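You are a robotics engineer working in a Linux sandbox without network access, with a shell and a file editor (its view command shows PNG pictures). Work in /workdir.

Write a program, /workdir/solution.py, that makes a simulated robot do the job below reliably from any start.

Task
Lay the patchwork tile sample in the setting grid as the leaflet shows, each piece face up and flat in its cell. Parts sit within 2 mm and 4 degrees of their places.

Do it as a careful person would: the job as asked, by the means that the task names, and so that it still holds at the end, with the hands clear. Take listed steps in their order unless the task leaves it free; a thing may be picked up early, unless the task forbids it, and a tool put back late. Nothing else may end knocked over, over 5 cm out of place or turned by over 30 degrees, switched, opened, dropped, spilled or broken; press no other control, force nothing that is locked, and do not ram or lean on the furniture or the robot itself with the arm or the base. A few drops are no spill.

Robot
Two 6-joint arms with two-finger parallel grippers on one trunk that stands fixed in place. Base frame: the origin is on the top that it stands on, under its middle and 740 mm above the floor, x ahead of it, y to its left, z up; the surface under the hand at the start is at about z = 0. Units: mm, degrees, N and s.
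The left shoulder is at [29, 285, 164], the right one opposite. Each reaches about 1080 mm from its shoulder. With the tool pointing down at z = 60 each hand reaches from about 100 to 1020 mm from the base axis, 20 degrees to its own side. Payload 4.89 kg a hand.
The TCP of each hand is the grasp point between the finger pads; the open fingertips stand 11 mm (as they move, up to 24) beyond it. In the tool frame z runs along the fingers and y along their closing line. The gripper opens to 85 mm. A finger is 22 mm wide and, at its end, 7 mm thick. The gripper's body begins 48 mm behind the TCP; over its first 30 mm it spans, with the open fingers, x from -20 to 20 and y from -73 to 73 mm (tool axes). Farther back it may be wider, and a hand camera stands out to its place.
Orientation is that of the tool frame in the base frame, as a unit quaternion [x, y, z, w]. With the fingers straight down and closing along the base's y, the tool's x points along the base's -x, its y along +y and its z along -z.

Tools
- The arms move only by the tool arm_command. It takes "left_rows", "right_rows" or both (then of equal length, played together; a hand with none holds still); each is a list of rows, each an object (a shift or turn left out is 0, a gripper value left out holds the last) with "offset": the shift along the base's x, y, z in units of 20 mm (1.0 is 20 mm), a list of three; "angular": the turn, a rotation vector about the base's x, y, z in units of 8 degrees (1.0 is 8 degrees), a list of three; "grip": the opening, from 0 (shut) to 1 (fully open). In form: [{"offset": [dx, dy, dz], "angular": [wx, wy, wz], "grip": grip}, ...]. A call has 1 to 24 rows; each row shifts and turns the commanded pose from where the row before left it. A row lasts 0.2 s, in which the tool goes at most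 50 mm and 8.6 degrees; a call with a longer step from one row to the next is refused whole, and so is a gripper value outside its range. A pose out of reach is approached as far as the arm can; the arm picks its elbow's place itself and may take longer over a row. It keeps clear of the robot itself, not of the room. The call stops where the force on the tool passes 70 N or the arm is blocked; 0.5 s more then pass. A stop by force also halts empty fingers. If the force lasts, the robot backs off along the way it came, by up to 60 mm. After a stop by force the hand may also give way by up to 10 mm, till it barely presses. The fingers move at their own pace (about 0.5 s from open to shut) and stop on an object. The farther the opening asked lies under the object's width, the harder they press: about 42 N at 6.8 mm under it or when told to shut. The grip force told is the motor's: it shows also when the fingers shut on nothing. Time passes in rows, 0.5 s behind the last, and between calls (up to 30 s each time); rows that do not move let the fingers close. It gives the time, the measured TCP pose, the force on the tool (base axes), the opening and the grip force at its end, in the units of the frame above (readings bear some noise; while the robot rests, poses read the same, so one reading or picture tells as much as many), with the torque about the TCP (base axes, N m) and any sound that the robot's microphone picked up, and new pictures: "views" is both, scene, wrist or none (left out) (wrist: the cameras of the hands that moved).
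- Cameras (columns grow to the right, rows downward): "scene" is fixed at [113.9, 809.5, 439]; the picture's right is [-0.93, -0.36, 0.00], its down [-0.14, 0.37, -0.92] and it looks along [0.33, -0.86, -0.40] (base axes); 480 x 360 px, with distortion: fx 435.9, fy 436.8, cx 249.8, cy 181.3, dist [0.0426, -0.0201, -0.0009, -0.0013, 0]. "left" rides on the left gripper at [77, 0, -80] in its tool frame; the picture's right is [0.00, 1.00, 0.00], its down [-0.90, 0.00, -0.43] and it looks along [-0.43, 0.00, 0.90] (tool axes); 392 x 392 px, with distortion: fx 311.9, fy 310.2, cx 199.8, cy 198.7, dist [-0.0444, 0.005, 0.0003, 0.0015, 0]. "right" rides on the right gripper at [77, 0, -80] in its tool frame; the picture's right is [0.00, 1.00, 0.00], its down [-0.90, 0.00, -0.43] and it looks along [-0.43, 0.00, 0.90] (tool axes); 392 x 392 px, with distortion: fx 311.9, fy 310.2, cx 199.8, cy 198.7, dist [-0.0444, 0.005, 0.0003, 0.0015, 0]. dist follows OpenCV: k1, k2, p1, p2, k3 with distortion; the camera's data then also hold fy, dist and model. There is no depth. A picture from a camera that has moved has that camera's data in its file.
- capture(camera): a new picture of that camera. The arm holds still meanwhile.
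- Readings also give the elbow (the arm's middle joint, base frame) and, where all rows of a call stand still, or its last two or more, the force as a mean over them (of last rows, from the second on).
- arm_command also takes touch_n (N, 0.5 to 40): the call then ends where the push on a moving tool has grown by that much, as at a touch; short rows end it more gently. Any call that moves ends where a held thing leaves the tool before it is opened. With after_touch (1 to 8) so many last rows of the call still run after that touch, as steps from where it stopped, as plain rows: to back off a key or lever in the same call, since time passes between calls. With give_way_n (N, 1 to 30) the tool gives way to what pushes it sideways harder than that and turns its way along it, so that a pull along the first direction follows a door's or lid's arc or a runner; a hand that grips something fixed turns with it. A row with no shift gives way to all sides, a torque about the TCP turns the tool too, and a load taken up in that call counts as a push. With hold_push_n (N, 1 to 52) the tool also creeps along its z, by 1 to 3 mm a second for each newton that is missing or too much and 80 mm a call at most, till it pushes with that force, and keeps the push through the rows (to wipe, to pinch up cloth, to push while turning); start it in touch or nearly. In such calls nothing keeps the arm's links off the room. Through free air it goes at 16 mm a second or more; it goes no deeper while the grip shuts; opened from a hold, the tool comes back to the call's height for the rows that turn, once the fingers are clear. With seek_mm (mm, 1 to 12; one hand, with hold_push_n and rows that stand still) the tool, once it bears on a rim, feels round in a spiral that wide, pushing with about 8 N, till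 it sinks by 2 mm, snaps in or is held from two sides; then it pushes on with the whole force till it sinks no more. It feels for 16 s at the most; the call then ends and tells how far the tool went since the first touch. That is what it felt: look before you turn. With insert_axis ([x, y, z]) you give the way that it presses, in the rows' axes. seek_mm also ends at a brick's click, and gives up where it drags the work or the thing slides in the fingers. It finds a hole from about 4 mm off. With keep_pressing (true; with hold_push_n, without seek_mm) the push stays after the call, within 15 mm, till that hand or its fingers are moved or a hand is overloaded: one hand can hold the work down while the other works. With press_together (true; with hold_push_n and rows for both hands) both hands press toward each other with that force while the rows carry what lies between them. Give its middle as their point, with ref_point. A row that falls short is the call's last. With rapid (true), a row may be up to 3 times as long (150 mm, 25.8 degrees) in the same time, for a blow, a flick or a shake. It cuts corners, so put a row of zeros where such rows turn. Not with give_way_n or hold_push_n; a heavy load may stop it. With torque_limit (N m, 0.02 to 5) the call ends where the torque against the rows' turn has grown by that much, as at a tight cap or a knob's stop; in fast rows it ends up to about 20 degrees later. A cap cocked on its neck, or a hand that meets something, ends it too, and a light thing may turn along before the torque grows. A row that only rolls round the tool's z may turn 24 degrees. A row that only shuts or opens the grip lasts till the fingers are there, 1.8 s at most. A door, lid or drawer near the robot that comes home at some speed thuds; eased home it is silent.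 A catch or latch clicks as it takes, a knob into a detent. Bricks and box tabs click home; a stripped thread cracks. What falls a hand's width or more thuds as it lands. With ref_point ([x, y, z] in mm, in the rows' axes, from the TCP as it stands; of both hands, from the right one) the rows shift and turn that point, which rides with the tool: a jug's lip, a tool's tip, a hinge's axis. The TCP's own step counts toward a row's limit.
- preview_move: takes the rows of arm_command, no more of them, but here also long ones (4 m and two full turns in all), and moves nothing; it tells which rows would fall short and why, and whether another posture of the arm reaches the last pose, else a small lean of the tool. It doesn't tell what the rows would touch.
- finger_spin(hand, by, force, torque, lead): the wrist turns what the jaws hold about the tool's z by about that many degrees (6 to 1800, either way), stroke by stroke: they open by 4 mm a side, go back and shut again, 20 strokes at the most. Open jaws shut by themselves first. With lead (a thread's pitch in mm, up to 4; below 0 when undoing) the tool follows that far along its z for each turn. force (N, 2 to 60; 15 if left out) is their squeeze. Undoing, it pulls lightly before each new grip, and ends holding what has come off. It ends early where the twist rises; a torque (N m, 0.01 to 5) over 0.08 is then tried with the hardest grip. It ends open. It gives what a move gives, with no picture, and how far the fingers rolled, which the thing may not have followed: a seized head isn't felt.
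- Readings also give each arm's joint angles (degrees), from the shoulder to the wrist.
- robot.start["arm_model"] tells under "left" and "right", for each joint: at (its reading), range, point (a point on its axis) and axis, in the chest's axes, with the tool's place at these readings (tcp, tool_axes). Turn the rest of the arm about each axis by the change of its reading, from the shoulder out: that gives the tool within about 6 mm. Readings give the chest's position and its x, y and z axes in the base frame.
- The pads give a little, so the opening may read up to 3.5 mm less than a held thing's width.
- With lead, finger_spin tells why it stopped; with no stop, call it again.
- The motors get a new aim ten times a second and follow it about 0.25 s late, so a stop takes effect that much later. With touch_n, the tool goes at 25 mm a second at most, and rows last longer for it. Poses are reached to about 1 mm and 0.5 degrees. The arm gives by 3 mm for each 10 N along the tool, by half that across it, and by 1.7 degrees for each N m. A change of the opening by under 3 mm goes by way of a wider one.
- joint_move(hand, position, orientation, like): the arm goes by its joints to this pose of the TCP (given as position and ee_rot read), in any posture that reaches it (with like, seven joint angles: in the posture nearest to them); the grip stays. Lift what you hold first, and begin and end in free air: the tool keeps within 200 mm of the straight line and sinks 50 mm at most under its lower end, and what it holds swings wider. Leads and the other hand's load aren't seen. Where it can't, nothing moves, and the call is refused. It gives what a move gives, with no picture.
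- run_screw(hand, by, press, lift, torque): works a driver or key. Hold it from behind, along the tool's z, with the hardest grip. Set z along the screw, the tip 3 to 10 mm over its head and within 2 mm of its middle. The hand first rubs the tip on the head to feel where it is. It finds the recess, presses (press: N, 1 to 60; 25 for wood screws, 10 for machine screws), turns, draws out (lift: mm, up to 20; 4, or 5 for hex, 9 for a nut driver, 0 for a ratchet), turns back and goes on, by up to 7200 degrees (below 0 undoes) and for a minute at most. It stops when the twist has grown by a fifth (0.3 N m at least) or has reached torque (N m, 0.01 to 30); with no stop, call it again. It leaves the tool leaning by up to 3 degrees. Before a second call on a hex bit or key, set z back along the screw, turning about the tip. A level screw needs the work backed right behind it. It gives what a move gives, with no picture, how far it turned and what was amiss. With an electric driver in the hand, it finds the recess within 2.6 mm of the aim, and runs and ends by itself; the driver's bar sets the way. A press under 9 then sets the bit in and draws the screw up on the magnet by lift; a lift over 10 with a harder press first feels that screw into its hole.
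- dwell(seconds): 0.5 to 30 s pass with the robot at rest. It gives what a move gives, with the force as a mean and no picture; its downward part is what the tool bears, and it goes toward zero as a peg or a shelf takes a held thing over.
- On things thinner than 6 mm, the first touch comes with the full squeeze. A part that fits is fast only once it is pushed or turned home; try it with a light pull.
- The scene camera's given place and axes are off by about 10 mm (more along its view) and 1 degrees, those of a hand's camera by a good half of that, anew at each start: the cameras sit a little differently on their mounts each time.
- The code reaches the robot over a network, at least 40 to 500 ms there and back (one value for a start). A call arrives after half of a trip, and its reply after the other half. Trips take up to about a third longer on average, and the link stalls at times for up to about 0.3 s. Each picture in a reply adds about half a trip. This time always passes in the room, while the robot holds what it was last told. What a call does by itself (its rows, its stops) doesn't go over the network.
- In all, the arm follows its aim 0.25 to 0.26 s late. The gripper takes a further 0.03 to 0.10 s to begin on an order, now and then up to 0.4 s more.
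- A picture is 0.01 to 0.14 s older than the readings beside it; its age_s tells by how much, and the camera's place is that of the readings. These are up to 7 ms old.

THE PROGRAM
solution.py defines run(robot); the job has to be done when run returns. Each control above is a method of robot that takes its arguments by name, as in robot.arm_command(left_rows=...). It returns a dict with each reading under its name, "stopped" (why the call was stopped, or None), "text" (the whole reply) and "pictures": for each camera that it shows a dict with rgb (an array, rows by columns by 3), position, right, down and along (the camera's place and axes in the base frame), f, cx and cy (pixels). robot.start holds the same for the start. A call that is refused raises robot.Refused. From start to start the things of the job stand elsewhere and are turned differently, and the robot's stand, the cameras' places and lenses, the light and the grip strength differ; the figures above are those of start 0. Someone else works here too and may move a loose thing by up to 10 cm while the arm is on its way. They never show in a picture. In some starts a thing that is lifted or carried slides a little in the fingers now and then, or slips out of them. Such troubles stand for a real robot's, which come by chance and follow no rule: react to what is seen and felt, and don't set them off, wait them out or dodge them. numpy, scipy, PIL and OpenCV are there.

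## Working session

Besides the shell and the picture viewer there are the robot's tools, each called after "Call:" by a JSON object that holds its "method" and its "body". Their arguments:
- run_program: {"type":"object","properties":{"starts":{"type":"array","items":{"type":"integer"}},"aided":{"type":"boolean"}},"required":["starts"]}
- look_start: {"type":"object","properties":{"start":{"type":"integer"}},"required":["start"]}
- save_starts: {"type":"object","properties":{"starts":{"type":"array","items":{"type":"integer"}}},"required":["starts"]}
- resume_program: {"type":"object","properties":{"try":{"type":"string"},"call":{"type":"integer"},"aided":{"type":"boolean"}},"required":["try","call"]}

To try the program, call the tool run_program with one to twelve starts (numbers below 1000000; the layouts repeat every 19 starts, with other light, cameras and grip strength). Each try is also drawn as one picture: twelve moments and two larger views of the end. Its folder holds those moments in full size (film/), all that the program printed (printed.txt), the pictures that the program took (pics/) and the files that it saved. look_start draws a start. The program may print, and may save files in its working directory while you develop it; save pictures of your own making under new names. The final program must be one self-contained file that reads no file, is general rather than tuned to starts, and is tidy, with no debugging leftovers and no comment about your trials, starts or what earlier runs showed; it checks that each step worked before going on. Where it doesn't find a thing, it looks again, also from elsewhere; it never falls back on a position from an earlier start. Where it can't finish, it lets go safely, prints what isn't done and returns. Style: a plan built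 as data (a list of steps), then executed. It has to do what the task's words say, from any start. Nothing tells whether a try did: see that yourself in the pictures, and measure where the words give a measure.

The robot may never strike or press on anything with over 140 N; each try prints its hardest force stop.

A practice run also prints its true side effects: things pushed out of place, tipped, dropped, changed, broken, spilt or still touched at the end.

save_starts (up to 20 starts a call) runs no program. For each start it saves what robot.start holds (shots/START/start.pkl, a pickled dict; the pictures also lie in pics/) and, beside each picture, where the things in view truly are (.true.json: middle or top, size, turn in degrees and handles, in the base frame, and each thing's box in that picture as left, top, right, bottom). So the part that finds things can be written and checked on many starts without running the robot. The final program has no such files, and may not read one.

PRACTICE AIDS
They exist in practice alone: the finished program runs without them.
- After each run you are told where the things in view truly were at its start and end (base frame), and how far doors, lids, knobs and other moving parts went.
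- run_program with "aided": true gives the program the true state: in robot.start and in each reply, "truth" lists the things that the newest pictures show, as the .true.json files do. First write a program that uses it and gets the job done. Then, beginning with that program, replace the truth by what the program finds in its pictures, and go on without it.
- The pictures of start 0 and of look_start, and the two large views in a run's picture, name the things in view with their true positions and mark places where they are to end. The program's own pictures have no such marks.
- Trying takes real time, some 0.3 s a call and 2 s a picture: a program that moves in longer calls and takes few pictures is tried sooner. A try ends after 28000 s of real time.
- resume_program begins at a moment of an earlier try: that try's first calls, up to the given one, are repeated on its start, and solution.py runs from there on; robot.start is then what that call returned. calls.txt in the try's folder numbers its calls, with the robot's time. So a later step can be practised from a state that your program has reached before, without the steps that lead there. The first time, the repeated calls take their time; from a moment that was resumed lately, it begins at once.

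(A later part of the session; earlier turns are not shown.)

```bash
cd /workdir && cat src/b_arm.py && cat src/c_bench.py
```

```text
# ------------------------------------------------------------------ arms

def raised(pose, height):
    return pose + np.r_[0, 0, height, 0, 0, 0]


def backed(pose, distance):
    """The tool pose drawn back along the fingers."""
    return pose - np.r_[distance * tool_axes(*pose[3:])[:, 2], 0, 0, 0]


def backed_to(pose, height):
    return backed(pose, max(0, height - pose[2]) / max(0.5, -tool_axes(*pose[3:])[2, 2]))


def camera_at(place, yaw, lean):
    """The tool pose that puts its camera at this place."""
    return np.r_[place - tool_axes(yaw, lean) @ CAMERA_IN_TOOL, yaw, lean, 0]


def along(poses, stride, swing):
    """Poses on the straight legs through the given ones, at most stride and swing apart."""
    legs = np.diff(poses, axis=0)
    lengths = np.maximum(np.linalg.norm(legs[:, :3], axis=1) / stride, np.abs(legs[:, 3:]).sum(1) / swing)
    counts = np.maximum(1, np.ceil(lengths)).astype(int)
    return np.vstack([start + np.outer(np.arange(1, count + 1) / count, leg)
                      for start, leg, count in zip(poses, legs, counts)])


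class Arm:
    """One arm. A tool pose is [x, y, z, yaw, lean, roll]; aim is the pose last commanded."""

    def __init__(self, robot, name):
        self.robot, self.name = robot, name
        self.side = 1 if name == 'left' else -1
        self.base = np.array(robot.start['arm_model'][name]['point'][0][:2])
        self.mount, self.bias, self.wood = np.zeros(6), np.zeros(3), None
        self.aim = np.zeros(6)
        self.read(robot.start)
        self.aim = self.pose.copy()

    def read(self, reply):
        axes = Rotation.from_quat(reply[self.name + '_ee_rot']).as_matrix()
        self.pose = np.r_[reply[self.name + '_position'], angles_of(axes @ TOOL_DOWN)]
        self.pose[3] = self.aim[3] + wrap(self.pose[3] - self.aim[3])
        self.opening = reply[self.name + '_grip_width']
        self.stopped = reply.get('stopped')

    def rows(self, poses, opening=None):
        poses = np.vstack([self.aim, poses])
        turns = Rotation.from_euler('ZYX', poses[:, 3:], degrees=True)
        grip = {} if opening is None else {'grip': float(np.clip(opening / FULL_OPENING, 0, 1))}
        return [{'offset': (shift / 20).tolist(), 'angular': (turn / 8).tolist(), **grip} for shift, turn
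                in zip(np.diff(poses[:, :3], axis=0), (turns[1:] * turns[:-1].inv()).as_rotvec(degrees=True))]

    def play(self, poses, opening=None, **options):
        """Runs through the poses, one a row; tells whether the tool got to the last of them."""
        for first in range(0, len(poses), 24):
            part = poses[first:first + 24]
            reply = self.robot.arm_command(**{self.name + '_rows': self.rows(part, opening)}, **options)
            self.aim[3] = (self.aim[3] + part[-1, 3]) / 2
            self.read(reply)
            miss = self.pose - part[-1]
            if self.stopped or np.linalg.norm(miss[:3]) > 8 or np.abs(miss[3:]).max() > 2:
                self.aim = self.pose.copy()
                return False
            self.aim = part[-1] + 0.25 * miss
        return True

    def go(self, *poses, opening=None, **options):
        """Moves along straight legs through the poses, easing into the last one."""
        path = np.vstack([self.aim, along(np.vstack([self.aim, *poses]), 40, 8)])
        tail = path[-2] + np.outer([0.45, 0.73, 0.89, 0.97, 1], path[-1] - path[-2])
        return self.play(np.vstack([path[1:-1], tail]), opening, **options)

    def settle(self, pose, within, tries=8):
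        """Nudges the tool until it reads within a little of the pose."""
        for _ in range(tries):
            miss = pose - self.pose
            if np.linalg.norm(miss[:3]) < within or not self.play(self.aim + np.outer([0.3, 0.5, 0.6], miss)):
                break

    def touch_down(self, depth):
        """Lowers the tool by up to depth; tells whether it met something on the way."""
        return not self.play(along(np.array([self.aim, raised(self.aim, -depth)]), 1.5, 8), touch_n=2.5)

    def grip(self, opening):
        self.play(self.aim[None].copy(), opening)

    def reaches(self, route, onward, opening):
        """Asks the robot whether it can follow the route and, in finer steps, the poses onward from its end."""
        fine = along(np.vstack([route[-1], *onward]), 12, 30) if onward else np.empty((0, 6))
        for stride in (40, 80, 160, 320):
            poses = np.vstack([along(np.vstack([self.aim, *route]), stride, stride / 2), fine])
            if len(poses) <= 24:
                reply = self.robot.preview_move(**{self.name + '_rows': self.rows(poses, opening)})
                return 'every row is in reach' in reply['text']
        return False

    def arc(self, start, end):
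        """Poses that lead from start to end round the arm's base."""
        rays = np.array([start[:2], end[:2]]) - self.base
        angles, radii = np.degrees(np.arctan2(rays[:, 1], rays[:, 0])), np.linalg.norm(rays, axis=1)
        shares = np.linspace(0, 1, 3 + int(abs(angles[1] - angles[0]) / 40))[1:-1]
        return [np.r_[self.base + max(330, radii @ [1 - share, share]) * turn_z(angles @ [1 - share, share])[:2, 0],
                      (start + share * (end - start))[2:]] for share in shares]

    def twist(self, pose):
        """How far the last joint is turned at a tool pose; infinite where the wrist is too near the arm's base."""
        wrist = (pose[:3] - WRIST_LENGTH * tool_axes(*pose[3:])[:, 2])[:2] - self.base
        if np.linalg.norm(wrist) < 240:
            return np.inf
        heading = np.arctan2(wrist[1], wrist[0]) + self.side * np.arcsin(WRIST_OFFSET / np.linalg.norm(wrist))
        return abs(pose[3] - np.degrees(heading))

    def look(self):
        picture = self.robot.capture(camera=self.name)['pictures'][self.name]
        return View({**picture, 'position': picture['position'] + self.bias}, self.mount, self.opening, self.wood)


# ------------------------------------------------------------------ what lies on the bench

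@dataclass(eq=False)
class Piece:
    kind: str
    pose: np.ndarray
    certainty: float
    urgent: bool = False
    failed: list = field(default_factory=list)

    @property
    def size(self):
        return SIZES[self.kind]

    @property
    def period(self):
        return 180 if self.kind == 'strip' else 90

    @property
    def tilt(self):
        return np.hypot(*self.pose[4:])


@dataclass
class Grip:
    """A tool pose at a piece. A square grip holds its top edge squarely and is fit for laying it."""
    pose: np.ndarray
    opening: float
    square: bool
    cost: float

    @property
    def near(self):
        return backed(self.pose, 37)

    @property
    def far(self):
        return backed(self.pose, 105)


def lowest_tip(opening, lean):
    """How far below the TCP the lowest corner of a fingertip is."""
    return finger_reach(opening) * np.cos(np.radians(lean)) + 10 * abs(np.sin(np.radians(lean)))


class Bench:
    """The grid, the leaflet, the pieces and the free room between them."""
    CELL = 3.0

    def __init__(self):
        self.grid = self.leaflet = None
        self.loose, self.laid = [], []
        self.floor = lattice(np.arange(0, 750, self.CELL), np.arange(-720, 720, self.CELL)) + TRAY_FLOOR * UP
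        self.bare = np.zeros(self.floor.shape[:2], bool)

    def cell(self, step):
        middle = self.grid[:2] + turn_z(self.grid[2])[:2, :2] @ step.cell
        return np.r_[middle, LAID_TOP, self.grid[2] + step.turn, 0, 0]

    def gap_to_grid(self, points):
        return gap_to_box(points, (2 * GRID_OUTER,) * 2, np.r_[self.grid[:2], 0, self.grid[2]])

    def gap_to_leaflet(self, points):
        """Distance of points from the wedge that the leaflet and its stand fill."""
        u, v, z = np.moveaxis((points - np.r_[self.leaflet[:2], 0]) @ turn_z(self.leaflet[2]), -1, 0)
        front = z * np.sin(LEAFLET_SLANT) - u * np.cos(LEAFLET_SLANT)
        profile = np.maximum(front, np.maximum(z - LEAFLET_HEIGHT, u - LEAFLET_DEPTH))
        return np.hypot(np.maximum(profile, 0), np.maximum(np.abs(v) - LEAFLET_WIDTH / 2, 0))

    def clearance(self, poses):
        """The least room between the hand and the leaflet or the rail over these tool poses."""
        balls = placed(HAND[:, :3] @ TOOL_DOWN, np.atleast_2d(poses))
        gaps = np.hypot(balls[..., 0] - self.grid[0] - RAIL[0], balls[..., 2] - RAIL[1]) - RAIL[2]
        if self.leaflet is not None:
            gaps = np.minimum(gaps, self.gap_to_leaflet(balls))
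        return (gaps - HAND[:, 3]).min()

    def observe(self, view, kinds=tuple(SIZES), z=17.0, on_grid=False):
        """Adds the pieces that the view shows to those known, and gives them."""
        def possible(pose):
            rays = view.place + np.outer(np.linspace(0, 1, 16), pose[:3] - view.place)
            return (self.gap_to_leaflet(rays).min() > 0 and (on_grid or self.gap_to_grid(pose) > 0)
                    and not any(np.hypot(*(pose - laid.pose)[:2]) < 6 for laid in self.laid))

        shown, bare = bare_wood(view, self.floor)
        self.bare[shown] = bare[shown]
        seen = []
        for kind, pose, sure in find_pieces(view, z, kinds, possible):
            rivals = [old for old in self.loose if overlap(kind, pose, old.kind, old.pose)]
            better = [old for old in rivals if old.certainty > sure + (old.kind == kind) * 0.15]
            if not better:
                self.loose = [old for old in self.loose if old not in rivals]
                self.loose.append(Piece(kind, pose, sure, any(old.urgent for old in rivals)))
            seen.append(better[0] if better else self.loose[-1])
        return seen

    def grip(self, piece, yaw, lean, shift=0.0):
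        """The grip on a piece at this yaw and lean, shifted along the piece."""
        width, skew = piece.size[1], np.radians(abs(wrap(yaw - piece.pose[3], piece.period)))
        square = skew < 0.01 and lean <= 10 and shift == 0 and piece.tilt < 5
        spot = piece.pose[:3] + shift * axes_of(piece.pose[3:])[:, 0]
        pad = tool_axes(yaw, lean) @ [-min(8, lean / 4), 0, finger_reach(width) - 3]
        pose = np.r_[spot[:2] - pad[:2], max(spot[2] - GRIP_DEPTH, 2) + lowest_tip(width, lean), yaw, lean, 0]
        span = width * np.cos(skew) + min(piece.size[0], 50) * np.sin(skew)
        others = [p for p in self.loose + self.laid if p is not piece and p.pose[2] > spot[2] - 9]
        for slack in (13, 7):
            opening = min(span + slack, FULL_OPENING)
            tips = lattice(np.linspace(-12, 12 + 14 * np.tan(np.radians(lean)), 5),
                           np.outer([-1, 1], [opening / 2, opening / 2 + 9]).ravel()) @ turn_z(yaw).T + spot
            room = min([gap_to_box(tips, p.size, p.pose).min() for p in others]
                       + [self.gap_to_grid(tips).min() if GRID_TOP > spot[2] - 8 else np.inf])
            if room > 3:
                break
        cost = 10 * (not square) + lean / 8 + np.degrees(skew) / 6 + abs(shift) / 15 + 4 * np.clip(3 - room, 0, 10)
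        return Grip(pose, opening, square, cost)

    def grips(self, piece, arm):
        """The grips on a piece that may be in reach of the arm, the best first."""
        found = []
        for turn in range(-270, 271, 15):
            yaw = wrap(piece.pose[3], 180) + turn
            if piece.kind == 'strip' and abs(wrap(turn, 180)) > 15:
                continue
            for shift in (0, -35, 35) if piece.kind == 'strip' else (0,):
                for lean in range(0, 61, 10):
                    grip = self.grip(piece, yaw, lean, shift)
                    twist, room = arm.twist(grip.pose), self.clearance([grip.pose, grip.near, grip.far])
                    if twist < 160 and room > 4:
                        grip.cost += twist / 60 + max(0, 25 - room) / 4
                        grip.cost += sum(12 * (abs(wrap(yaw - y, 180)) < 20) + 4 * (lean == l) for y, l in piece.failed)
                        found.append((grip, shift))
        return sorted(found, key=lambda item: item[0].cost)

    def free_spots(self, piece, arm):
        """Level poses for a piece on bare wood within easy reach of the arm, the best first."""
        free = self.bare & (self.gap_to_grid(self.floor) > 5) & (self.gap_to_leaflet(self.floor) > 60)
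        for other in self.loose:
            if other is not piece:
                free &= gap_to_box(self.floor, other.size, other.pose) > 8
        room = cv2.distanceTransform(free.astype(np.uint8), cv2.DIST_L2, 5) * self.CELL
        spots = self.floor[::3, ::3].reshape(-1, 3)
        radius = np.linalg.norm(spots[:, :2] - arm.base, axis=1)
        spots = spots[(radius > 270) & (radius < 650) & (spots[:, 0] > 140) & (spots[:, 0] < self.grid[0] + 260)]
        detours = sum(np.linalg.norm(spots[:, :2] - end[:2], axis=1) for end in (arm.pose, self.grid))
        spine = np.linspace(-0.5, 0.5, 9) * (piece.size[0] - piece.size[1])
        found = []
        for yaw in range(0, 180, 15) if piece.kind == 'strip' else (0,):
            points = spots[:, None] + np.outer(spine, turn_z(yaw)[:, 0]) - self.floor[0, 0]
            spare = sample(room, points[..., [1, 0]] / self.CELL).min(1) - 0.71 * piece.size[1]
            costs = (detours / 60 + np.maximum(0, 14 - spare)
                     + 3 * np.maximum(0, 3 - spare) + 4 * (spots[:, 0] > self.grid[0] + 130))
            found += [(costs[k], np.r_[spots[k, :2], THICKNESS, yaw, 0, 0]) for k in np.argsort(costs)[:150]]
        best = []
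        for _, pose in sorted(found, key=lambda item: item[0]):
            if all(np.linalg.norm((pose - other)[:4]) > 25 for other in best):
                best.append(pose)
        return best[:12]
```

```bash
cd /workdir && cat src/d_job.py
```

```text
# ------------------------------------------------------------------ the job

class Hold:
    """How a piece sits in the fingers."""

    def __init__(self, piece, tool_place, axes):
        self.piece = piece
        self.offset = (piece.pose[:3] - tool_place) @ axes
        self.axes = axes.T @ axes_of(piece.pose[3:])

    def piece_pose(self, tool_place, axes):
        return np.r_[tool_place + axes @ self.offset, angles_of(axes @ self.axes)]

    def tool_pose(self, place, yaw, lean):
        """The tool pose that brings the middle of the piece's top to this place."""
        return np.r_[place - tool_axes(yaw, lean) @ self.offset, yaw, lean, 0]

    def upright(self):
        """The lean of the tool at which the piece is level, and the piece's yaw against the tool's."""
        normal = TOOL_DOWN @ self.axes[:, 2]
        lean = -np.degrees(np.arctan2(normal[0], normal[2]))
        return lean, angles_of(tool_axes(0, lean) @ self.axes)[0]


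class Job:
    def __init__(self, robot):
        self.robot, self.bench = robot, Bench()
        self.arms = [Arm(robot, 'left'), Arm(robot, 'right')]
        self.arm, self.hold, self.fallen = self.arms[0], None, None

    # ---- moving about

    def routes(self, goal):
        """Ways from the tool's pose to the goal: straight, round the arm's base, or by a point in the open."""
        arm, grid = self.arm, self.bench.grid
        ends = [backed_to(pose, CARRY_HEIGHT if self.hold else TRAVEL_HEIGHT) for pose in (arm.aim, goal)]
        gates = [np.r_[grid[0] + 70, pose[1] + 40 * np.sign(pose[1] - grid[1]), pose[2:]]
                 if pose[0] > grid[0] + 130 else pose for pose in ends]
        hub = np.r_[280, 190 * arm.side, max(ends[0][2], ends[1][2])]
        for middle in ([], arm.arc(*gates), [np.r_[hub, end[3:]] for end in ends]):
            route = [ends[0], gates[0], *middle, gates[1], ends[1], goal]
            yield [pose for pose, last in zip(route, [arm.aim] + route) if np.abs(pose - last).max() > 0.5] or [goal]

    def way_to(self, goal, *onward, opening=None):
        """The first route to the goal that is clear and in reach, as are the poses after it; else None."""
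        least = min(2, self.bench.clearance(self.arm.aim) - 2)
        for route in self.routes(goal):
            path = along(np.vstack([self.arm.aim, *route, *onward]), 20, 10)
            if self.bench.clearance(path) > least and self.arm.reaches(route, onward, opening):
                return route
        return None

    def move(self, *poses, **options):
        """Moves the working arm and checks that it arrived with what it holds."""
        arrived = self.arm.go(*poses, **options)
        self.check_hold()
        if not arrived:
            raise Setback(f'the {self.arm.name} arm stopped short ({self.arm.stopped})')

    def travel(self, goal, opening=None):
        """Moves to the goal if there is a way; tells whether there was."""
        route = self.way_to(goal, opening=opening)
        if route:
            self.move(*route, opening=opening)
        return bool(route)

    def check_hold(self):
        if self.hold and self.arm.stopped:
            self.arm.play(np.tile(self.arm.aim, (2, 1)))
        if self.hold and self.arm.opening < self.hold.piece.size[1] - 3:
            piece, self.hold = self.hold.piece, None
            self.fallen = piece, self.arm.pose[:2].copy()
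            raise Setback(f'the {piece.kind} piece slipped from the fingers')

    def park(self):
        side = self.arm.side
        if not self.travel(np.r_[400, side * max(450, 400 + side * self.bench.grid[1]), 260, 0, 0, 0]):
            raise Setback(f'the {self.arm.name} arm finds no way to its resting place')

    def use(self, arm):
        if arm is not self.arm:
            self.park()
            self.arm = arm

    # ---- looking

    def locate_grid(self):
        for arm in self.arms:
            arm.go(np.r_[min(arm.pose[0], 400), arm.pose[1], 275, 0, 0, 0], opening=FULL_OPENING)
        self.arms[1].go(np.r_[400, -450, 275, 0, 0, 0])
        for x, y in ((320, 0), (320, -170), (320, 170), (230, -90), (230, 90), (400, -90), (400, 90)):
            self.move(camera_at(np.r_[x, y, 380], 0, CAMERA_SLANT))
            score, *place = find_grid(self.arm.look())
            if score > 0.4:
                self.bench.grid = np.array(place)
                return
        raise Setback('the setting grid is not in sight')

    def calibrate(self):
        """Measures the grid and how the working arm's camera sits, from views of the grid's floor."""
        arm, grid = self.arm, self.bench.grid
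        arm.bias, pictures, gaps = np.zeros(3), [], []
        for yaw, lean, ahead, z in ((0, CAMERA_SLANT, -20, 290), (70, 20, -40, 260), (90, 0, 20, 150), (45, 0, 45, 150),
                                    (0, 0, -90, 180), (-45, 0, 45, 150), (-135, 0, 45, 150), (-110, 15, -55, 260)):
            yaw *= arm.side
            if self.travel(camera_at(np.r_[grid[:2], z] + ahead * turn_z(yaw)[:, 0], yaw, lean)):
                view = arm.look()
                pictures.append(view.picture)
                gaps.append(arm.pose[:3] - view.tool_place)
        if len(pictures) < 5:
            raise Setback(f'the {arm.name} camera cannot be brought over the grid')
        arm.bias = np.mean(gaps, 0)
        views = [View({**picture, 'position': picture['position'] + arm.bias}, arm.mount) for picture in pictures]
        mount, grid, _ = adjust([view for view in views if view.place[2] > 220], arm.mount, grid, (18, 8, 3))
        for view in views:
            view.set_mount(mount)
        mount, grid, miss = adjust(views, mount, grid, (8, 3, 2))
        if miss > 0.5:
            raise Setback(f'the views of the {arm.name} camera do not agree on the grid')
        arm.mount, self.bench.grid = mount, grid

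    def lookouts(self):
        """Tool poses for viewing the working arm's half of the bench: the usual ones, and those for its nooks."""
        (x, y, _), side = self.bench.grid, self.arm.side
        usual = [((x - 140, y + 80 * side, 380), 0, CAMERA_SLANT), ((290, 300 * side, 380), 0, 40),
                 ((x - 10, y + 330 * side, 380), 0, CAMERA_SLANT), ((x + 60, y + 220 * side, 370), 0, CAMERA_SLANT),
                 ((x + 100, y + 350 * side, 360), 0, 10)]
        nooks = [(np.r_[self.arm.base + 235 * turn_z(yaw * side)[:2, 0], 195], yaw * side, 55) for yaw in (-65, -20, 25)]
        nooks += [((220, 60 * side, 260), 0, 40), ((x - 20, y + 480 * side, 370), 0, CAMERA_SLANT),
                  ((x + 160, y + 350 * side, 260), 0, 0), ((x + 40, y + 60 * side, 300), 0, 10)]
        return [[camera_at(np.array(place), yaw, lean) for place, yaw, lean in poses] for poses in (usual, nooks)]

    def survey(self):
        views = []
        for arm in self.arms:
            self.use(arm)
            self.calibrate()
            own = [arm.look() for pose in self.lookouts()[0] if self.travel(pose)]
            arm.wood = np.median(np.vstack([view.tints(1.5)[view.valid > 0][::16] for view in own]), 0)
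            for view in own:
                view.wood = arm.wood
            views += own
        self.bench.leaflet, score = find_leaflet(views, self.bench.grid)
        if score < 0.03:
            raise Setback('the leaflet, which the hands must keep clear of, is not in sight')
        for view in views:
            self.bench.observe(view)

    def find(self, kind):
        """A loose piece of this kind; if none is known, both arms look round for one."""
        def known():
            pieces = [piece for piece in self.bench.loose if piece.kind == kind]
            return max(pieces, default=None,
                       key=lambda p: (p.urgent, min(p.certainty, 1.3) - 0.2 * len(p.failed), -self.bench.gap_to_grid(p.pose)))

        for arm in self.arms[::1 if kind in FACES else -1]:
            if not known():
                self.use(arm)
                usual, nooks = self.lookouts()
                for pose in nooks + usual:
                    if not known() and self.travel(pose, opening=FULL_OPENING):
                        self.bench.observe(arm.look())
        if not known():
            raise LookupError(f'no {kind} piece is in sight')
        return known()

    def confirm(self, piece, views, top=None):
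        """Measures the piece anew in close views, with its top if that was felt; if it is gone, notes what is there."""
        pose = measure(views, piece.kind, piece.pose)
        sure = certainty(views[-1], piece.kind, pose)
        if sure < 0.8 or top is not None and top < THICKNESS - 3:
            self.bench.loose.remove(piece)
            for other in self.bench.observe(views[-1], z=piece.pose[2], on_grid=piece.pose[2] > GRID_TOP):
                other.urgent |= piece.urgent and other.kind == piece.kind
            raise Setback(f'the {piece.kind} piece is not where it was')
        rests = np.array([0, TRAY_FLOOR]) + THICKNESS
        if top is None and not pose[4:].any() and np.abs(rests - pose[2]).min() < 2.5:
            top = rests[np.abs(rests - pose[2]).argmin()]
        if top is not None:
            sight = pose[:3] - views[-1].place
            pose = np.r_[pose[:3] + sight * (top - pose[2]) / sight[2], pose[3], 0, 0]
            pose = fit_box(views, piece.kind, pose, [1, 1, 0, 1, 0, 0], rounds=5)[0]
        piece.pose, piece.certainty = pose, sure

    def feel_top(self, place, lean, margin):
        """Feels with shut fingers for the height of a top that is within margin of the place."""
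        arm, reach = self.arm, lowest_tip(0, lean)
        tip = tool_axes(arm.aim[3], lean) @ [-min(8, lean), 0, finger_reach(0)]
        arm.grip(0)
        self.move(np.r_[place[:2] - tip[:2], place[2] + reach + margin, arm.aim[3], lean, 0])
        arm.touch_down(2 * margin)
        return arm.pose[2] - reach

    # ---- handling

    def choose_grip(self, piece):
        """The best grip on the piece that an arm reaches, with the way there."""
        for arm in sorted(self.arms, key=lambda arm: np.linalg.norm(piece.pose[:2] - arm.base)
                          - 150 * (arm is self.arm)):
            self.use(arm)
            for grip, shift in self.bench.grips(piece, arm)[:70]:
                route = self.way_to(grip.far, grip.pose, opening=grip.opening)
                if route:
                    return grip, shift, route
        raise Setback(f'no hand reaches the {piece.kind} piece')

    def take(self, piece):
        """Looks at the piece twice on the way down, grips and lifts it; gives the grip."""
        grip, shift, route = self.choose_grip(piece)
        arm, views, top = self.arm, [], None
        skew, lean = grip.pose[3] - piece.pose[3], grip.pose[4]
        for _ in range(2):
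            if views and grip.square and piece.kind == 'corner':
                top = self.feel_top(piece.pose, lean, 11)
                self.move(raised(arm.aim, 10))
            self.move(*route, opening=grip.opening)
            views.append(arm.look())
            self.confirm(piece, views, top)
            grip = self.bench.grip(piece, piece.pose[3] + skew, lean, shift)
            route = [grip.near]
        piece.failed.append((grip.pose[3], lean))
        if not arm.go(grip.pose, opening=grip.opening, touch_n=4):
            arm.go(raised(arm.aim, 1))
        elif grip.square:
            arm.settle(grip.pose, 0.8, 4)
        if np.linalg.norm((arm.pose - grip.pose)[:3]) > GRIP_DEPTH - 3:
            raise Setback(f'the fingers do not get down beside the {piece.kind} piece')
        arm.grip(piece.size[1] - SQUEEZE)
        if arm.opening < piece.size[1] - 3:
            raise Setback(f'the fingers missed the {piece.kind} piece')
        grip.square &= arm.opening < piece.size[1] + 2
        self.bench.loose.remove(piece)
        self.hold = Hold(piece, arm.pose[:3], tool_axes(*arm.pose[3:]))
        self.move(raised(arm.aim, 4), raised(grip.near, 2))
        return grip

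    def let_go(self):
        self.hold = None
        self.arm.grip(self.arm.opening + 5)

    def set_down(self):
        """Puts the held piece on a free spot, from where it can be gripped squarely."""
        arm, hold, piece = self.arm, self.hold, self.hold.piece
        lean = arm.aim[4]
        attitude = axes_of(hold.piece_pose(np.zeros(3), tool_axes(0, lean))[3:])
        height = TRAY_FLOOR + 6 + np.abs(attitude[2]) @ [piece.size[0] / 2, piece.size[1] / 2, THICKNESS]
        for spot in self.bench.free_spots(piece, arm):
            if piece.kind == 'strip':
                yaws = wrap(spot[3] - angles_of(attitude)[0], 180) + np.array([-180, 0, 180])
            else:
                yaws = arm.aim[3] + np.arange(-120, 121, 30)
            poses = [hold.tool_pose(np.r_[spot[:2], height], yaw, lean) for yaw in yaws]
            poses = [pose for pose in poses if arm.twist(pose) < 150]
            for pose in sorted(poses, key=lambda pose: abs(pose[3] - arm.aim[3]))[:4]:
                route = self.way_to(pose, raised(pose, -12))
                if route:
                    self.move(*route)
                    arm.touch_down(18)
                    self.check_hold()
                    rest = hold.piece_pose(arm.pose[:3], tool_axes(*arm.pose[3:]))
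                    self.let_go()
                    self.bench.loose.append(Piece(piece.kind, np.r_[rest[:2], 17, rest[3], 0, 0], 1.0, urgent=True))
                    self.move(backed(arm.aim, 35))
                    return
        raise Setback(f'there is no free spot for the {piece.kind} piece')

    def release_pose(self, step, yaw):
        """The tool pose at which the held piece is level over its cell, the fingertips just above its neighbours."""
        lean, skew = self.hold.upright()
        cell = self.bench.cell(step)
        yaw += wrap(cell[3] - skew - yaw, self.hold.piece.period)
        pose = self.hold.tool_pose(np.r_[cell[:2], GRID_TOP + 0.7 + THICKNESS], yaw, lean)
        return raised(pose, max(0, LAID_TOP + 1 + lowest_tip(self.arm.opening, lean) - pose[2]))

    def put_in(self, step):
        """Carries the held piece over its cell, checks how it sits in the fingers, lowers it and lets go."""
        arm, piece = self.arm, self.hold.piece
        poses = [self.release_pose(step, yaw) for yaw in np.arange(-180, 181, piece.period) + step.turn]
        for pose in sorted(poses, key=arm.twist):
            hover = raised(pose, 10) + (piece.kind == 'strip') * np.r_[16 * turn_z(pose[3])[:, 0], 0, 0, 0]
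            route = self.way_to(hover, pose) if arm.twist(pose) < 160 else None
            if route:
                break
        else:
            raise Setback(f'the {arm.name} hand does not reach the cell')
        self.move(*route)
        view = arm.look()
        expected = self.hold.piece_pose(view.tool_place, view.tool_axes)
        expected[3] = pose[3] + wrap(expected[3] - pose[3], piece.period)
        expected[4:] = 0
        piece.pose = fit_box([view], piece.kind, expected, [2.5, 1, 1.5, 1, 2, 0.5])[0]
        if certainty(view, piece.kind, piece.pose, held=True) < 0.5:
            raise Setback(f'the {piece.kind} piece does not sit squarely in the fingers')
        self.hold = Hold(piece, view.tool_place, view.tool_axes)
        pose = self.release_pose(step, pose[3])
        if abs(pose[4] - arm.aim[4]) > 8:
            raise Setback(f'the {piece.kind} piece has turned in the fingers')
        if arm.go(raised(pose, 6), pose, touch_n=4):
            arm.settle(pose, 0.55)
        self.check_hold()
        if np.linalg.norm((arm.pose - pose)[:3]) > 2.5:
            raise Setback('something is in the way in the cell')
        self.let_go()
        self.move(raised(arm.aim, 30))

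    def seat(self, step):
        """Checks by eye and touch that the piece lies flat in its cell, and eases it in if it rests on a rib."""
        arm, cell = self.arm, self.bench.cell(step)
        yaw = arm.aim[3]
        above = np.r_[cell[:2], 125 if step.kind == 'strip' else 90, yaw, 0, 0]
        for attempt in range(5):
            opening = SIZES[step.kind][1] + 25
            if step.kind != 'strip' or not self.travel(camera_at(np.r_[cell[:2], 215], yaw, 22), opening):
                self.move(above, opening=opening)
            view = arm.look()
            pose = measure([view], step.kind, cell, 1.5)
            miss = np.r_[(cell - pose)[:2], 0, cell[3] - pose[3], 0, 0]
            if certainty(view, step.kind, pose) < 0.6 or np.linalg.norm(miss[:2]) > 7:
                self.fallen = Piece(step.kind, cell, 1.0), cell[:2]
                raise Setback(f'the {step.kind} piece is not in its cell')
            if self.feel_top(cell, 0, 9) < LAID_TOP + 0.7:
                self.move(raised(arm.aim, 25))
                return
            stir = [np.r_[radius * turn_z(angle)[:2, 0], 0, 0, 0, 0]
                    for radius, angle in zip(np.linspace(0, 1 + attempt, 12), range(0, 720, 60))]
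            arm.play(np.vstack([arm.aim + np.outer([0, 0.25, 0.5, 0.75], miss), arm.aim + miss + stir]), hold_push_n=4)
            arm.aim = arm.pose.copy()
            self.move(raised(arm.aim, 25))
        raise LookupError(f'the {step.kind} piece does not sink into its cell')

    def recover(self):
        """Frees the hand after a setback and looks for a piece that fell."""
        arm = self.arm
        if self.hold:
            self.set_down()
        elif arm.pose[2] < CARRY_HEIGHT - 5:
            self.move(backed_to(arm.aim, TRAVEL_HEIGHT))
        if self.fallen:
            (piece, place), self.fallen = self.fallen, None
            for shift, lean in (((0, 0), CAMERA_SLANT), ((-90, 0), 0), ((90, 0), 45), ((0, 90), CAMERA_SLANT), ((0, -90), CAMERA_SLANT)):
                if self.travel(camera_at(np.r_[place + shift, 250], 0, lean), opening=FULL_OPENING):
                    known, view = [p.pose for p in self.bench.loose], arm.look()
                    for z in (17.0, 34.0, 45.0):
                        for seen in self.bench.observe(view, (piece.kind,), z, on_grid=z > GRID_TOP):
                            if all(np.hypot(*(seen.pose - pose)[:2]) > 8 for pose in known):
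                                seen.urgent = True
                                return

    def lay(self, step):
        """Does one step of the plan, with further tries after setbacks."""
        for _ in range(14):
            try:
                self.recover()
                piece = self.find(step.kind)
                miss = piece.pose - self.bench.cell(step)
                if np.hypot(*miss[:2]) < 5 and abs(wrap(miss[3], piece.period)) < 8:
                    self.bench.loose.remove(piece)
                elif self.take(piece).square:
                    self.put_in(step)
                else:
                    self.set_down()
                    continue
                self.seat(step)
                self.bench.laid.append(Piece(step.kind, self.bench.cell(step), 1.0))
                return
            except Setback as setback:
                print(f'{step.place}: {setback}')
        raise LookupError('too many setbacks')


def run(robot):
    job, left = Job(robot), list(PLAN)
    try:
        job.locate_grid()
        job.survey()
        while left:
            job.lay(left[0])
            left.pop(0)
    except (Setback, LookupError, robot.Refused) as reason:
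        print(f'Stopped: {reason}.')
    try:
        job.recover()
        job.park()
    except (Setback, robot.Refused) as reason:
        print(f'While clearing the hands: {reason}.')
    print('Not done: ' + '; '.join(f'{step.kind}, {step.place}' for step in left) if left else 'All pieces are laid.')
```

```bash
cd /workdir && cat dev/footer.py && cat dev/build.sh && cat dev/ed.py && cat dev/rl.py && cat dev/t_cloth.py && cat dev/t_fit.py && ls runs && du -sh runs && df -h .
```

```text
# ======== dev instrumentation
import pickle, time, traceback, builtins
np.set_printoptions(precision=1,suppress=True,linewidth=220)
LOG=[]; TXT=[]; TRUTH=[]; NSET=[]; JOB=[]; NCALL=[0]
def say(*a): TXT.append(' '.join(map(str,a)))
def print(*a):
    say('!!',*a,'#',NCALL[0])
    if a[0].split(':')[0] in [s.place for s in PLAN]: NSET.append(a[0])
    else: builtins.print(*[x[:70] for x in a])
def _wrap(cls,name,after):
    f=getattr(cls,name)
    def g(self,*a,**k):
        r=f(self,*a,**k); after(self,r,*a,**k); return r
    setattr(cls,name,g)
def _kind(t): return {'border':'strip'}.get(t['name'].split()[0],t['name'].split()[0])
def _err(kind,pose):
    c=[t for t in TRUTH if _kind(t)==kind and 'centre' in t]
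    if not c: return ''
    t=min(c,key=lambda t:np.linalg.norm(np.array(t['centre'])[:2]-pose[:2]))
    mid=pose[:3]-7*axes_of(pose[3:])[:,2]
    return 'err '+str(np.r_[mid-t['centre'],wrap(pose[3]-t['yaw'],90)] if 'yaw' in t else mid-t['centre'])+(f' TILT {t["tilt"]}' if t.get('tilt',0)>2 else '')
def _look(self,v):
    v.n=len(LOG); LOG.append(dict(cam=self.name,pic=v.picture,mount=self.mount.copy(),wood=self.wood,opening=self.opening,pose=self.pose.copy(),truth=list(TRUTH),tag=[f.name for f in traceback.extract_stack()[-5:-2]]))
_wrap(Arm,'look',_look)
def _play(self,r,poses,opening=None,**k):
    if not r and 'touch_n' not in k: say('  astray',self.name,poses[-1],self.pose,str(self.stopped)[:70])
    if 'hold_push_n' in k: say('  stir',poses[0],self.pose)
_wrap(Arm,'play',_play)
_wrap(Job,'__init__',lambda s,r,rb:JOB.append(s))
_wrap(Job,'calibrate',lambda s,r:say('cal',s.arm.name,s.arm.mount,s.arm.bias,np.round(s.bench.grid,2).tolist()))
_wrap(Job,'survey',lambda s,r:(say('leaflet',s.bench.leaflet,len(s.bench.loose),[(p.kind,*map(int,p.pose[:4]),round(float(p.certainty),1)) for p in s.bench.loose]),LOG.append(dict(tag=['bare'],bare=s.bench.bare.copy()))))
_wrap(Job,'choose_grip',lambda s,r,p:say(' grip',p.kind,s.arm.name,r[0].pose,'open',round(r[0].opening),'sq',r[0].square,'cost',round(r[0].cost,1),'legs',len(r[2]),'#',NCALL[0]))
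_wrap(Job,'take',lambda s,r,p:say(' took',p.pose,round(float(p.certainty),2),'w',s.arm.opening,_err(p.kind,p.pose)))
_wrap(Job,'set_down',lambda s,r,*a:say(' set down',s.bench.loose[-1].pose))
_wrap(Job,'feel_top',lambda s,r,*a:say(' top',round(r,2)))
_wrap(Job,'lay',lambda s,r,st:say('LAID',st.place,'t',round(time.time()-T0),'#',NCALL[0]))
_wrap(Bench,'observe',lambda s,r,v,*a,**k:say('  observe pic',v.n,[(p.kind,*map(int,p.pose),round(float(p.certainty),1)) for p in r]) if s.laid or len(LOG)>30 else None)
_cert=certainty
def certainty(view,kind,pose,**k):
    r=_cert(view,kind,pose,**k); who=traceback.extract_stack(limit=2)[0].name
    if who in('confirm','put_in','seat','inspect'):
        say('   ',who,'pic',view.n,pose,round(float(r),2),*(('inhand',(pose[:3]-view.tool_place)@view.tool_axes) if who=='put_in' else ()),_err(kind,pose))
        LOG[view.n]['fit']=(kind,pose.copy(),who)
    return r
class _Spy:
    def __init__(self,r): self.r=r; self.start=r.start; self.Refused=r.Refused
    def __getattr__(self,n):
        def f(**k):
            NCALL[0]+=1
            r=getattr(self.r,n)(**k)
            if n=='capture': TRUTH[:]=r.get('truth') or []
            return r
        return f
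def _verdict():
    j=JOB[0]
    if not TRUTH or j.bench.grid is None: return
    ALL=[]
    try:
        for dy in (-70,70):
            j.travel(camera_at(np.r_[j.bench.grid[:2]+[0,dy],215],0,CAMERA_SLANT),opening=85); j.arm.look(); ALL+=TRUTH
        j.park()
    except Setback: return
    bad=[];worst=np.zeros(3)
    for st in PLAN:
        c=j.bench.cell(st); T=[t for t in ALL if _kind(t)==st.kind and 'centre' in t]
        t=min(T,key=lambda t:np.linalg.norm(np.array(t['centre'])[:2]-c[:2]),default=None)
        e=np.array([np.linalg.norm(np.array(t['centre'])[:2]-c[:2]),abs(t['centre'][2]-25),abs(wrap(t.get('yaw',0),90))+t.get('tilt',0)]) if t else np.full(3,99.)
        if (e>[1.9,0.6,3.5]).any(): bad.append((st.place,e))
        else: worst=np.maximum(worst,e)
    builtins.print('VERDICT',len(bad),'bad',[b[0] for b in bad[:2]],'worst',worst); say('VERDICT',bad,worst)
_run=run
def run(robot):
    global T0
    T0=time.time()
    try: _run(_Spy(robot)); _verdict()
    except Exception: say(traceback.format_exc()); raise
    finally:
        builtins.print(len(NSET),'setbacks')
        pickle.dump(LOG,open('log.pkl','wb')); open('trace.txt','w').write('\n'.join(TXT)+'\n')
#!/bin/bash
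cd /workdir; cat src/a_base.py src/a2_find.py src/b_arm.py src/c_bench.py src/d_job.py > solution.py
[ "$1" = dev ] && cat dev/footer.py >> solution.py
python3 -m py_compile solution.py && wc -l solution.py
def sub(f,a,b):
    f='src/'+f+'.py'; s=open(f).read(); assert s.count(a)==1,(f,a,s.count(a)); open(f,'w').write(s.replace(a,b))
def between(f,a,z,b):
    f='src/'+f+'.py'; s=open(f).read(); i=s.index(a); j=s.index(z,i+1); open(f,'w').write(s[:i]+b+s[j:])
import sys,glob,pickle;sys.path.insert(0,'dev')
from mont import mont
for f in ('a_base','a2_find','b_arm','c_bench','d_job'): exec(open(f'src/{f}.py').read())
np.set_printoptions(precision=2,suppress=True,linewidth=200)
cv2.setNumThreads(1)
_L={}
def log(run):
    if run not in _L: _L[run]=pickle.load(open(glob.glob(f'runs/{run}/log.pkl')[0],'rb'))
    return _L[run]
def view(run,n):
    l=log(run)[n]; return View(l['pic'],l['mount'],l['opening'],l['wood'])
def draw(v,kind,p,k=2,pad=25,crop=True):
    lines,w=visible_edges(v,SIZES[kind],p)
    uv=v.project(placed(lines,p[None])[0])
    im=cv2.resize((v.rgb*(0.6+0.4*v.valid[...,None])).astype(np.uint8),None,fx=k,fy=k,interpolation=cv2.INTER_CUBIC)
    for q in uv.reshape(-1,2): cv2.circle(im,tuple(np.int32((q+.5)*k)),1,(255,0,0),-1)
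    if not crop: return im
    lo=np.maximum(0,np.int32((uv.min((0,1))-pad)*k));hi=np.int32((uv.max((0,1))+pad)*k)
    return im[lo[1]:hi[1],lo[0]:hi[0]]
def show(run,ns,k=1.5,cols=4,crop=True,pad=25):
    ims=[]
    for n in ns:
        r,n=n if isinstance(n,tuple) else (run,n)
        v=view(r,n); f=log(r)[n].get('fit')
        ims.append(draw(v,f[0],f[1],k,pad,crop) if f else cv2.resize(v.rgb.astype(np.uint8),None,fx=min(k,1),fy=min(k,1)))
    mont(ims,cols,'tmp/a.png',labels=ns)
if __name__=='__main__':
    show(sys.argv[1],list(map(int,sys.argv[3:])),float(sys.argv[2]))
import sys,ast;sys.path.insert(0,'dev')
from rl import *
ims=[]
for s in (0,1,4,10,11,17):
    run=f'019_start{s}'; L=log(run); fl=Bench().floor; seen=np.zeros(fl.shape[:2],bool); wood=seen.copy(); acc=np.zeros(fl.shape,np.uint8)
    W={l['cam']:l['wood'] for l in L if l.get('wood') is not None}
    for n,l in enumerate(L):
        if l['tag']==['bare']: break
        if 'calibrate' in l['tag'] or 'locate_grid' in l['tag']: continue
        v=view(run,n); v.wood=W[l['cam']]; sh,w,b=bare_wood(v,fl); seen|=sh; wood|=sh&w
        acc[sh]=sample(v.rgb,v.project(fl))[sh]
    m=seen&~wood; acc[m]=acc[m]//2+np.uint8([127,0,0]); ims.append(acc[::-1,::-1])
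mont(ims,3,'tmp/a.png')
import sys,ast;sys.path.insert(0,'dev')
from rl import *
kindof=lambda t:{'border':'strip'}.get(t['name'].split()[0],t['name'].split()[0])
runs=[f'017_start{s}' for s in (1,4,6,9,10,12)]; E={}; rng=np.random.default_rng(0)
for run in runs:
    for n,l in enumerate(log(run)):
        f=l.get('fit')
        if not f or (f[0] in FACES and n%3): continue
        c=[t for t in l['truth'] if kindof(t)==f[0] and 'centre' in t and np.hypot(*(np.array(t['centre'])-f[1][:3])[:2])<12]
        if not c: continue
        t=c[0]; true=np.r_[np.array(t['centre'])+[0,0,7],f[1][3]+wrap(t['yaw']-f[1][3],90),0,0]; v=view(run,n)
        st=true+np.r_[turn_z(true[3])@[rng.normal()*1.5,rng.normal()*.5,rng.normal()],0,0,0]
        p=fit_box([v],f[0],st,[2.5,1,1.5,1,2,.5])[0] if f[2]=='put_in' else measure([v],f[0],st)
        e=np.r_[(p-true)[:3]@(v.tool_axes@TOOL_DOWN),(p-true)[3]]
        if 3<t['tilt']<170: print(run,n,f[0],'tilt',t['tilt'],p,e); continue
        E.setdefault(('tile' if f[0] in FACES else f[0],f[2]),[]).append(np.r_[e,certainty(v,f[0],p,held=f[2]=='put_in')])
        if abs(e[:2]).max()>2.5: print(run,n,f[0],f[2],e)
for k in sorted(E): e=np.array(E[k]); print(k,len(e),'mean',e.mean(0),'sd',e.std(0),'min cert',e[:,4].min().round(2))
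002_start1
003_start0
004_start0
005_start0
006_start8
007_start8
008_start0
008_start7
009_start0
010_start1
010_start2
010_start3
010_start4
010_start5
010_start6
010_start7
010_start8
010_start9
011_start10
011_start11
011_start12
011_start13
011_start14
011_start15
011_start16
011_start17
011_start18
012_start6
013_start0
014_start1
015_start17
016_start0
017_start1
017_start10
017_start11
017_start12
017_start17
017_start2
017_start4
017_start6
017_start9
018_start11
019_start0
019_start1
019_start10
019_start11
019_start17
019_start2
019_start4
019_start9
1.8G	runs
Filesystem      Size  Used Avail Use% Mounted on
/dev/vda        252G  3.2G   78G   4% /
```

```bash
cd /workdir && for s in 0 17 9 11; do echo == $s; grep -v '^ ' runs/019_start$s/printed.txt | cut -c1-200 | head -40; done; ls runs/019_start0; wc runs/019_start0/trace.txt
```

```text
== 0
Stopped: no corner piece is in sight.
Not done: corner, near right corner
VERDICT 1 bad ['near right corner'] worst [1.1 0.  1. ]
5 setbacks
== 17
Stopped: no corner piece is in sight.
Not done: corner, near right corner
VERDICT 2 bad ['far right corner', 'near right corner'] worst [0.3 0.  1. ]
3 setbacks
== 9
All pieces are laid.
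VERDICT 1 bad ['far left corner'] worst [1.3 0.  1. ]
7 setbacks
== 11
All pieces are laid.
VERDICT 1 bad ['far right corner'] worst [1.2 0.  1. ]
2 setbacks
calls.txt
film
film.png
log.pkl
pics
printed.txt
solution.py
trace.txt
  208  2837 14627 runs/019_start0/trace.txt
```

```bash
cd /workdir && for s in 0 1 2 4 9 10 11 17; do echo == $s; grep '^!!' runs/019_start$s/trace.txt | cut -c1-150; done; echo; grep -B8 -A12 'in the way in the cell' runs/019_start11/trace.txt | cut -c1-200; grep -B8 -A6 'do not get down' runs/019_start9/trace.txt | cut -c1-200
```

```text
== 0
!! far row, left: the star piece slipped from the fingers # 100
!! middle row, right: the wheel piece is not where it was # 239
!! far right corner: the corner piece slipped from the fingers # 500
!! far right corner: the fingers missed the corner piece # 510
!! far right corner: the corner piece is not where it was # 515
!! Stopped: no corner piece is in sight. # 657
!! Not done: corner, near right corner # 659
== 1
!! far row, middle: the flower piece is not where it was # 112
!! All pieces are laid. # 535
== 2
!! All pieces are laid. # 521
== 4
!! far row, left: the star piece slipped from the fingers # 96
!! far row, right: the diamond piece slipped from the fingers # 169
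!! far row, right: the diamond piece is not where it was # 181
!! near row, left: the flower piece is not where it was # 287
!! All pieces are laid. # 600
== 9
!! near row, left: the flower piece slipped from the fingers # 272
!! near row, right: the star piece slipped from the fingers # 330
!! far left corner: the fingers do not get down beside the corner piece # 475
!! far right corner: the corner piece slipped from the fingers # 547
!! far right corner: the corner piece slipped from the fingers # 565
!! near left corner: the fingers do not get down beside the corner piece # 601
!! near left corner: the fingers do not get down beside the corner piece # 609
!! All pieces are laid. # 721
== 10
!! far row, left: the star piece slipped from the fingers # 100
!! middle row, left: the diamond piece is not where it was # 186
!! All pieces are laid. # 614
== 11
!! near left corner: something is in the way in the cell # 507
!! near right corner: the corner piece slipped from the fingers # 561
!! All pieces are laid. # 592
== 17
!! far row, right: the diamond piece is not where it was # 133
!! near row, middle: the wheel piece slipped from the fingers # 314
!! near right corner: the corner piece is not where it was # 569
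!! Stopped: no corner piece is in sight. # 643
!! Not done: corner, near right corner # 645

 top 32.0
LAID far right corner t 1378 # 477
 grip corner right [ 257.9 -109.8   29.1   63.1    0.     0. ] open 37 sq True cost 0.5 legs 1 # 480
    confirm pic 97 [ 259.7 -109.5   18.6   63.2    0.     0. ] 1.35 err [-0.3 -0.5 -1.4  0.2]
 top 20.0
    confirm pic 98 [ 259.9 -109.5   19.9   63.2    0.     0. ] 1.42 err [-0.1 -0.5 -0.1  0.2]
 took [ 259.9 -109.6   20.    63.2    0.     0. ] 1.42 w 24.1 err [-0.1 -0.6 -0.   0.2]
    put_in pic 99 [255.  234.1  53.7 -89.9   0.3   0.1] 1.93 inhand [-2.   0.7 12.9] err [ 1.  -1.8 -1.3  0.1]
!! near left corner: something is in the way in the cell # 507
 set down [188.3 161.9  17.  -29.9   0.    0. ]
 grip corner left [188.3 161.9  28.9 -29.9   0.    0. ] open 37 sq True cost 0.1 legs 1 # 522
    confirm pic 100 [186.5 161.8  13.7 -29.8   0.    0. ] 1.36 err [-0.5 -0.2 -0.3  0.2]
 top 14.3
    confirm pic 101 [186.7 161.9  13.4 -29.6   0.    0. ] 1.33 err [-0.3 -0.1 -0.6  0.4]
 took [186.3 162.1  14.3 -29.7   0.    0. ] 1.33 w 24.1 err [-0.7  0.1  0.3  0.3]
    put_in pic 102 [255.3 240.   54.8   0.   -3.1  -0. ] 1.86 inhand [-0.9  0.6 12.5] err [ 0.7  1.  -0.2  0. ]
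    seat pic 103 [253.4 240.2  34.6   0.5   0.    0. ] 1.8 err [-1.6  0.2  2.6 -0.5]
 top 32.0
LAID near left corner t 1520 # 546
 grip corner right [ 183.4 -223.8   30.4   19.4   10.     0. ] open 37 sq True cost 1.3 legs 1 # 549
    confirm pic 104 [ 181.2 -223.5   16.9   20.9    0.     0. ] 1.28 err [-0.8 -0.5  2.9  0.9]
 took [ 331.5 -320.4   20.     0.1    0.     0. ] 1.6 w 24.2 err [-0.5 -0.4  0.   0.1]
    put_in pic 88 [205.1  62.1  54.2  89.9  -0.5   0.2] 1.6 inhand [-0.8  0.1 13. ] err [ 0.1  0.1 -0.8 -0.1]
    seat pic 89 [204.3  44.7  31.6  90.5   0.    0. ] 1.37 err [-0.7 -0.3 -0.4  0.5]
 top 32.0
LAID near border t 1407 # 468
 grip corner right [ 162.9 -367.9   28.8   57.2   40.     0. ] open 37 sq False cost 15.7 legs 2 # 469
    confirm pic 90 [ 159.1 -374.    13.6   57.9    0.     0. ] 2.25 err [ 0.1  0.  -0.4 -0.1]
    confirm pic 91 [ 158.8 -374.2   12.    58.     0.     0. ] 1.78 err [-0.2 -0.2 -2.   0. ]
!! far left corner: the fingers do not get down beside the corner piece # 475
 grip corner right [ 213.1 -383.5   30.8   11.6   20.     0. ] open 37 sq False cost 13.0 legs 1 # 477
    confirm pic 92 [ 209.2 -385.    16.    12.5    0.     0. ] 1.43 err [ 50.2 -11.    2.   44.5]
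    confirm pic 93 [ 209.7 -385.1   14.6   12.6    0.     0. ] 1.38 err [ 50.7 -11.1   0.6  44.6]
 took [ 209.8 -385.1   14.    12.4    0.     0. ] 1.38 w 24.0 err [ 50.8 -11.1   0.   44.4]
 set down [ 215.2 -188.9   17.    12.4    0.     0. ]
 grip corner right [ 215.2 -188.9   28.9   12.4    0.     0. ] open 37 sq True cost 0.2 legs 2 # 492
--
 took [ 285.3 -115.8   25.1   22.1    0.     0. ] 1.19 w 24.3 err [-0.7 -0.8  2.1 -3.9] TILT 13
    put_in pic 108 [396.4 -48.9  52.5  -0.8  -1.8   0.1] 1.57 inhand [-1.6 -0.  14.2] err [ 0.6  0.1 -0.5 -0.8] TILT 4
    seat pic 109 [395.9 -50.1  31.1   0.6   0.    0. ] 1.59 err [ 0.9 -0.1 -0.9  0.6]
 top 32.2
LAID far right corner t 1680 # 591
 grip corner right [ 171.  -381.3   22.6  -31.9   60.     0. ] open 37 sq False cost 17.6 legs 3 # 595
    confirm pic 110 [ 159.2 -374.1   14.2   58.1    0.     0. ] 1.72 err [ 0.2 -0.1  0.2  0.1]
    confirm pic 111 [ 159.7 -374.6   14.9   57.8    0.     0. ] 1.58 err [ 0.7 -0.6  0.9 -0.2]
!! near left corner: the fingers do not get down beside the corner piece # 601
 grip corner right [ 170.1 -374.7   25.    -2.2   50.     0. ] open 46 sq False cost 21.5 legs 2 # 603
    confirm pic 112 [ 158.2 -374.6   12.8   58.2    0.     0. ] 1.37 err [-0.8 -0.6 -1.2  0.2]
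    confirm pic 113 [ 158.9 -374.3   13.3   57.2    0.     0. ] 1.43 err [-0.1 -0.3 -0.7 -0.8]
!! near left corner: the fingers do not get down beside the corner piece # 609
 grip corner right [ 165.7 -370.9   26.7   27.1   40.     0. ] open 46 sq False cost 24.5 legs 1 # 611
    confirm pic 114 [ 158.3 -374.5   11.7   58.6    0.     0. ] 1.59 err [-0.7 -0.5 -2.3  0.6]
    confirm pic 115 [ 158.4 -374.3   11.7   58.6    0.     0. ] 1.6 err [-0.6 -0.3 -2.3  0.6]
 took [ 158.8 -374.    14.    58.5    0.     0. ] 1.6 w 32.4 err [-0.2 -0.   0.   0.5]
 set down [ 233.4 -189.3   17.    58.5    0.     0. ]
 grip corner right [ 233.4 -189.3   28.9   58.5    0.     0. ] open 37 sq True cost 0.6 legs 1 # 626
```

View /workdir/tmp/a.png

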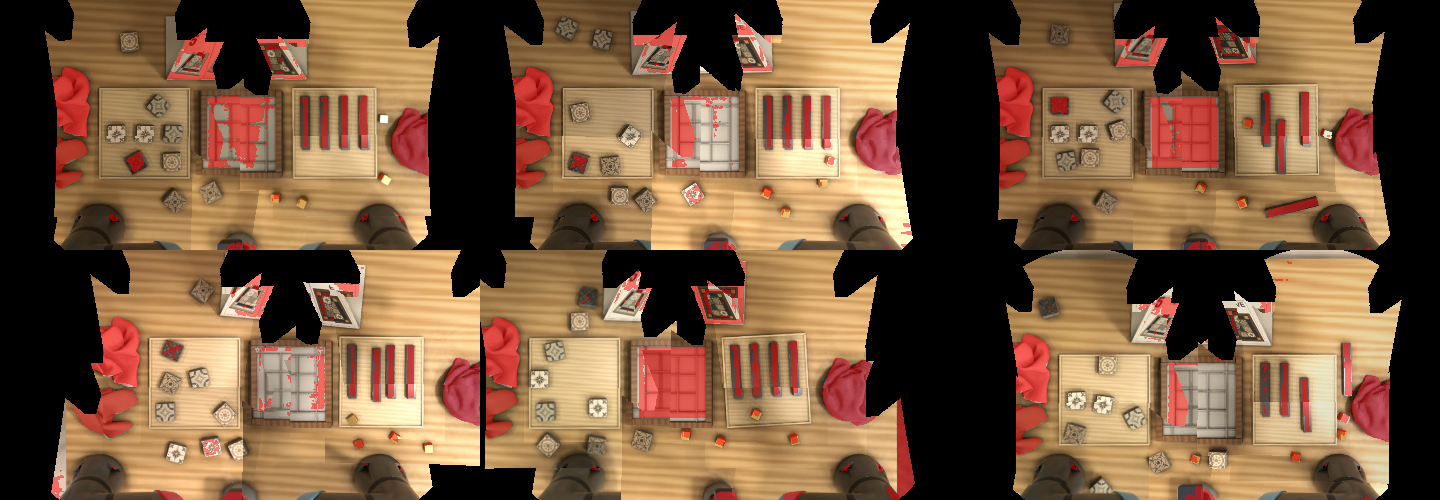

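```bash
cd /workdir && head -5 runs/019_start11/calls.txt | cut -c1-300; sed -n '470,500p' runs/019_start11/calls.txt | cut -c1-260; wc -l runs/019_start11/calls.txt
```

```text
1 1.8 s arm_command
2 3.6 s arm_command
3 7.3 s arm_command
4 10.7 s arm_command
5 10.8 s capture
470 726.0 s arm_command
471 727.6 s arm_command
472 729.2 s arm_command
473 729.2 s capture
474 730.7 s arm_command
475 732.3 s arm_command
476 734.5 s arm_command
477 736.1 s arm_command
478 736.2 s preview_move
479 740.5 s arm_command
480 741.0 s preview_move
481 744.4 s arm_command
482 744.5 s capture
483 745.8 s arm_command
484 747.6 s arm_command
485 750.0 s arm_command
486 751.6 s arm_command
487 753.1 s arm_command
488 753.2 s capture
489 756.0 s arm_command
490 756.9 s arm_command
491 758.7 s arm_command
492 758.8 s preview_move
493 758.9 s preview_move
494 758.9 s preview_move
495 759.0 s preview_move
496 759.1 s preview_move
497 759.1 s preview_move
498 759.2 s preview_move
499 759.3 s preview_move
500 759.3 s preview_move
600 runs/019_start11/calls.txt
```

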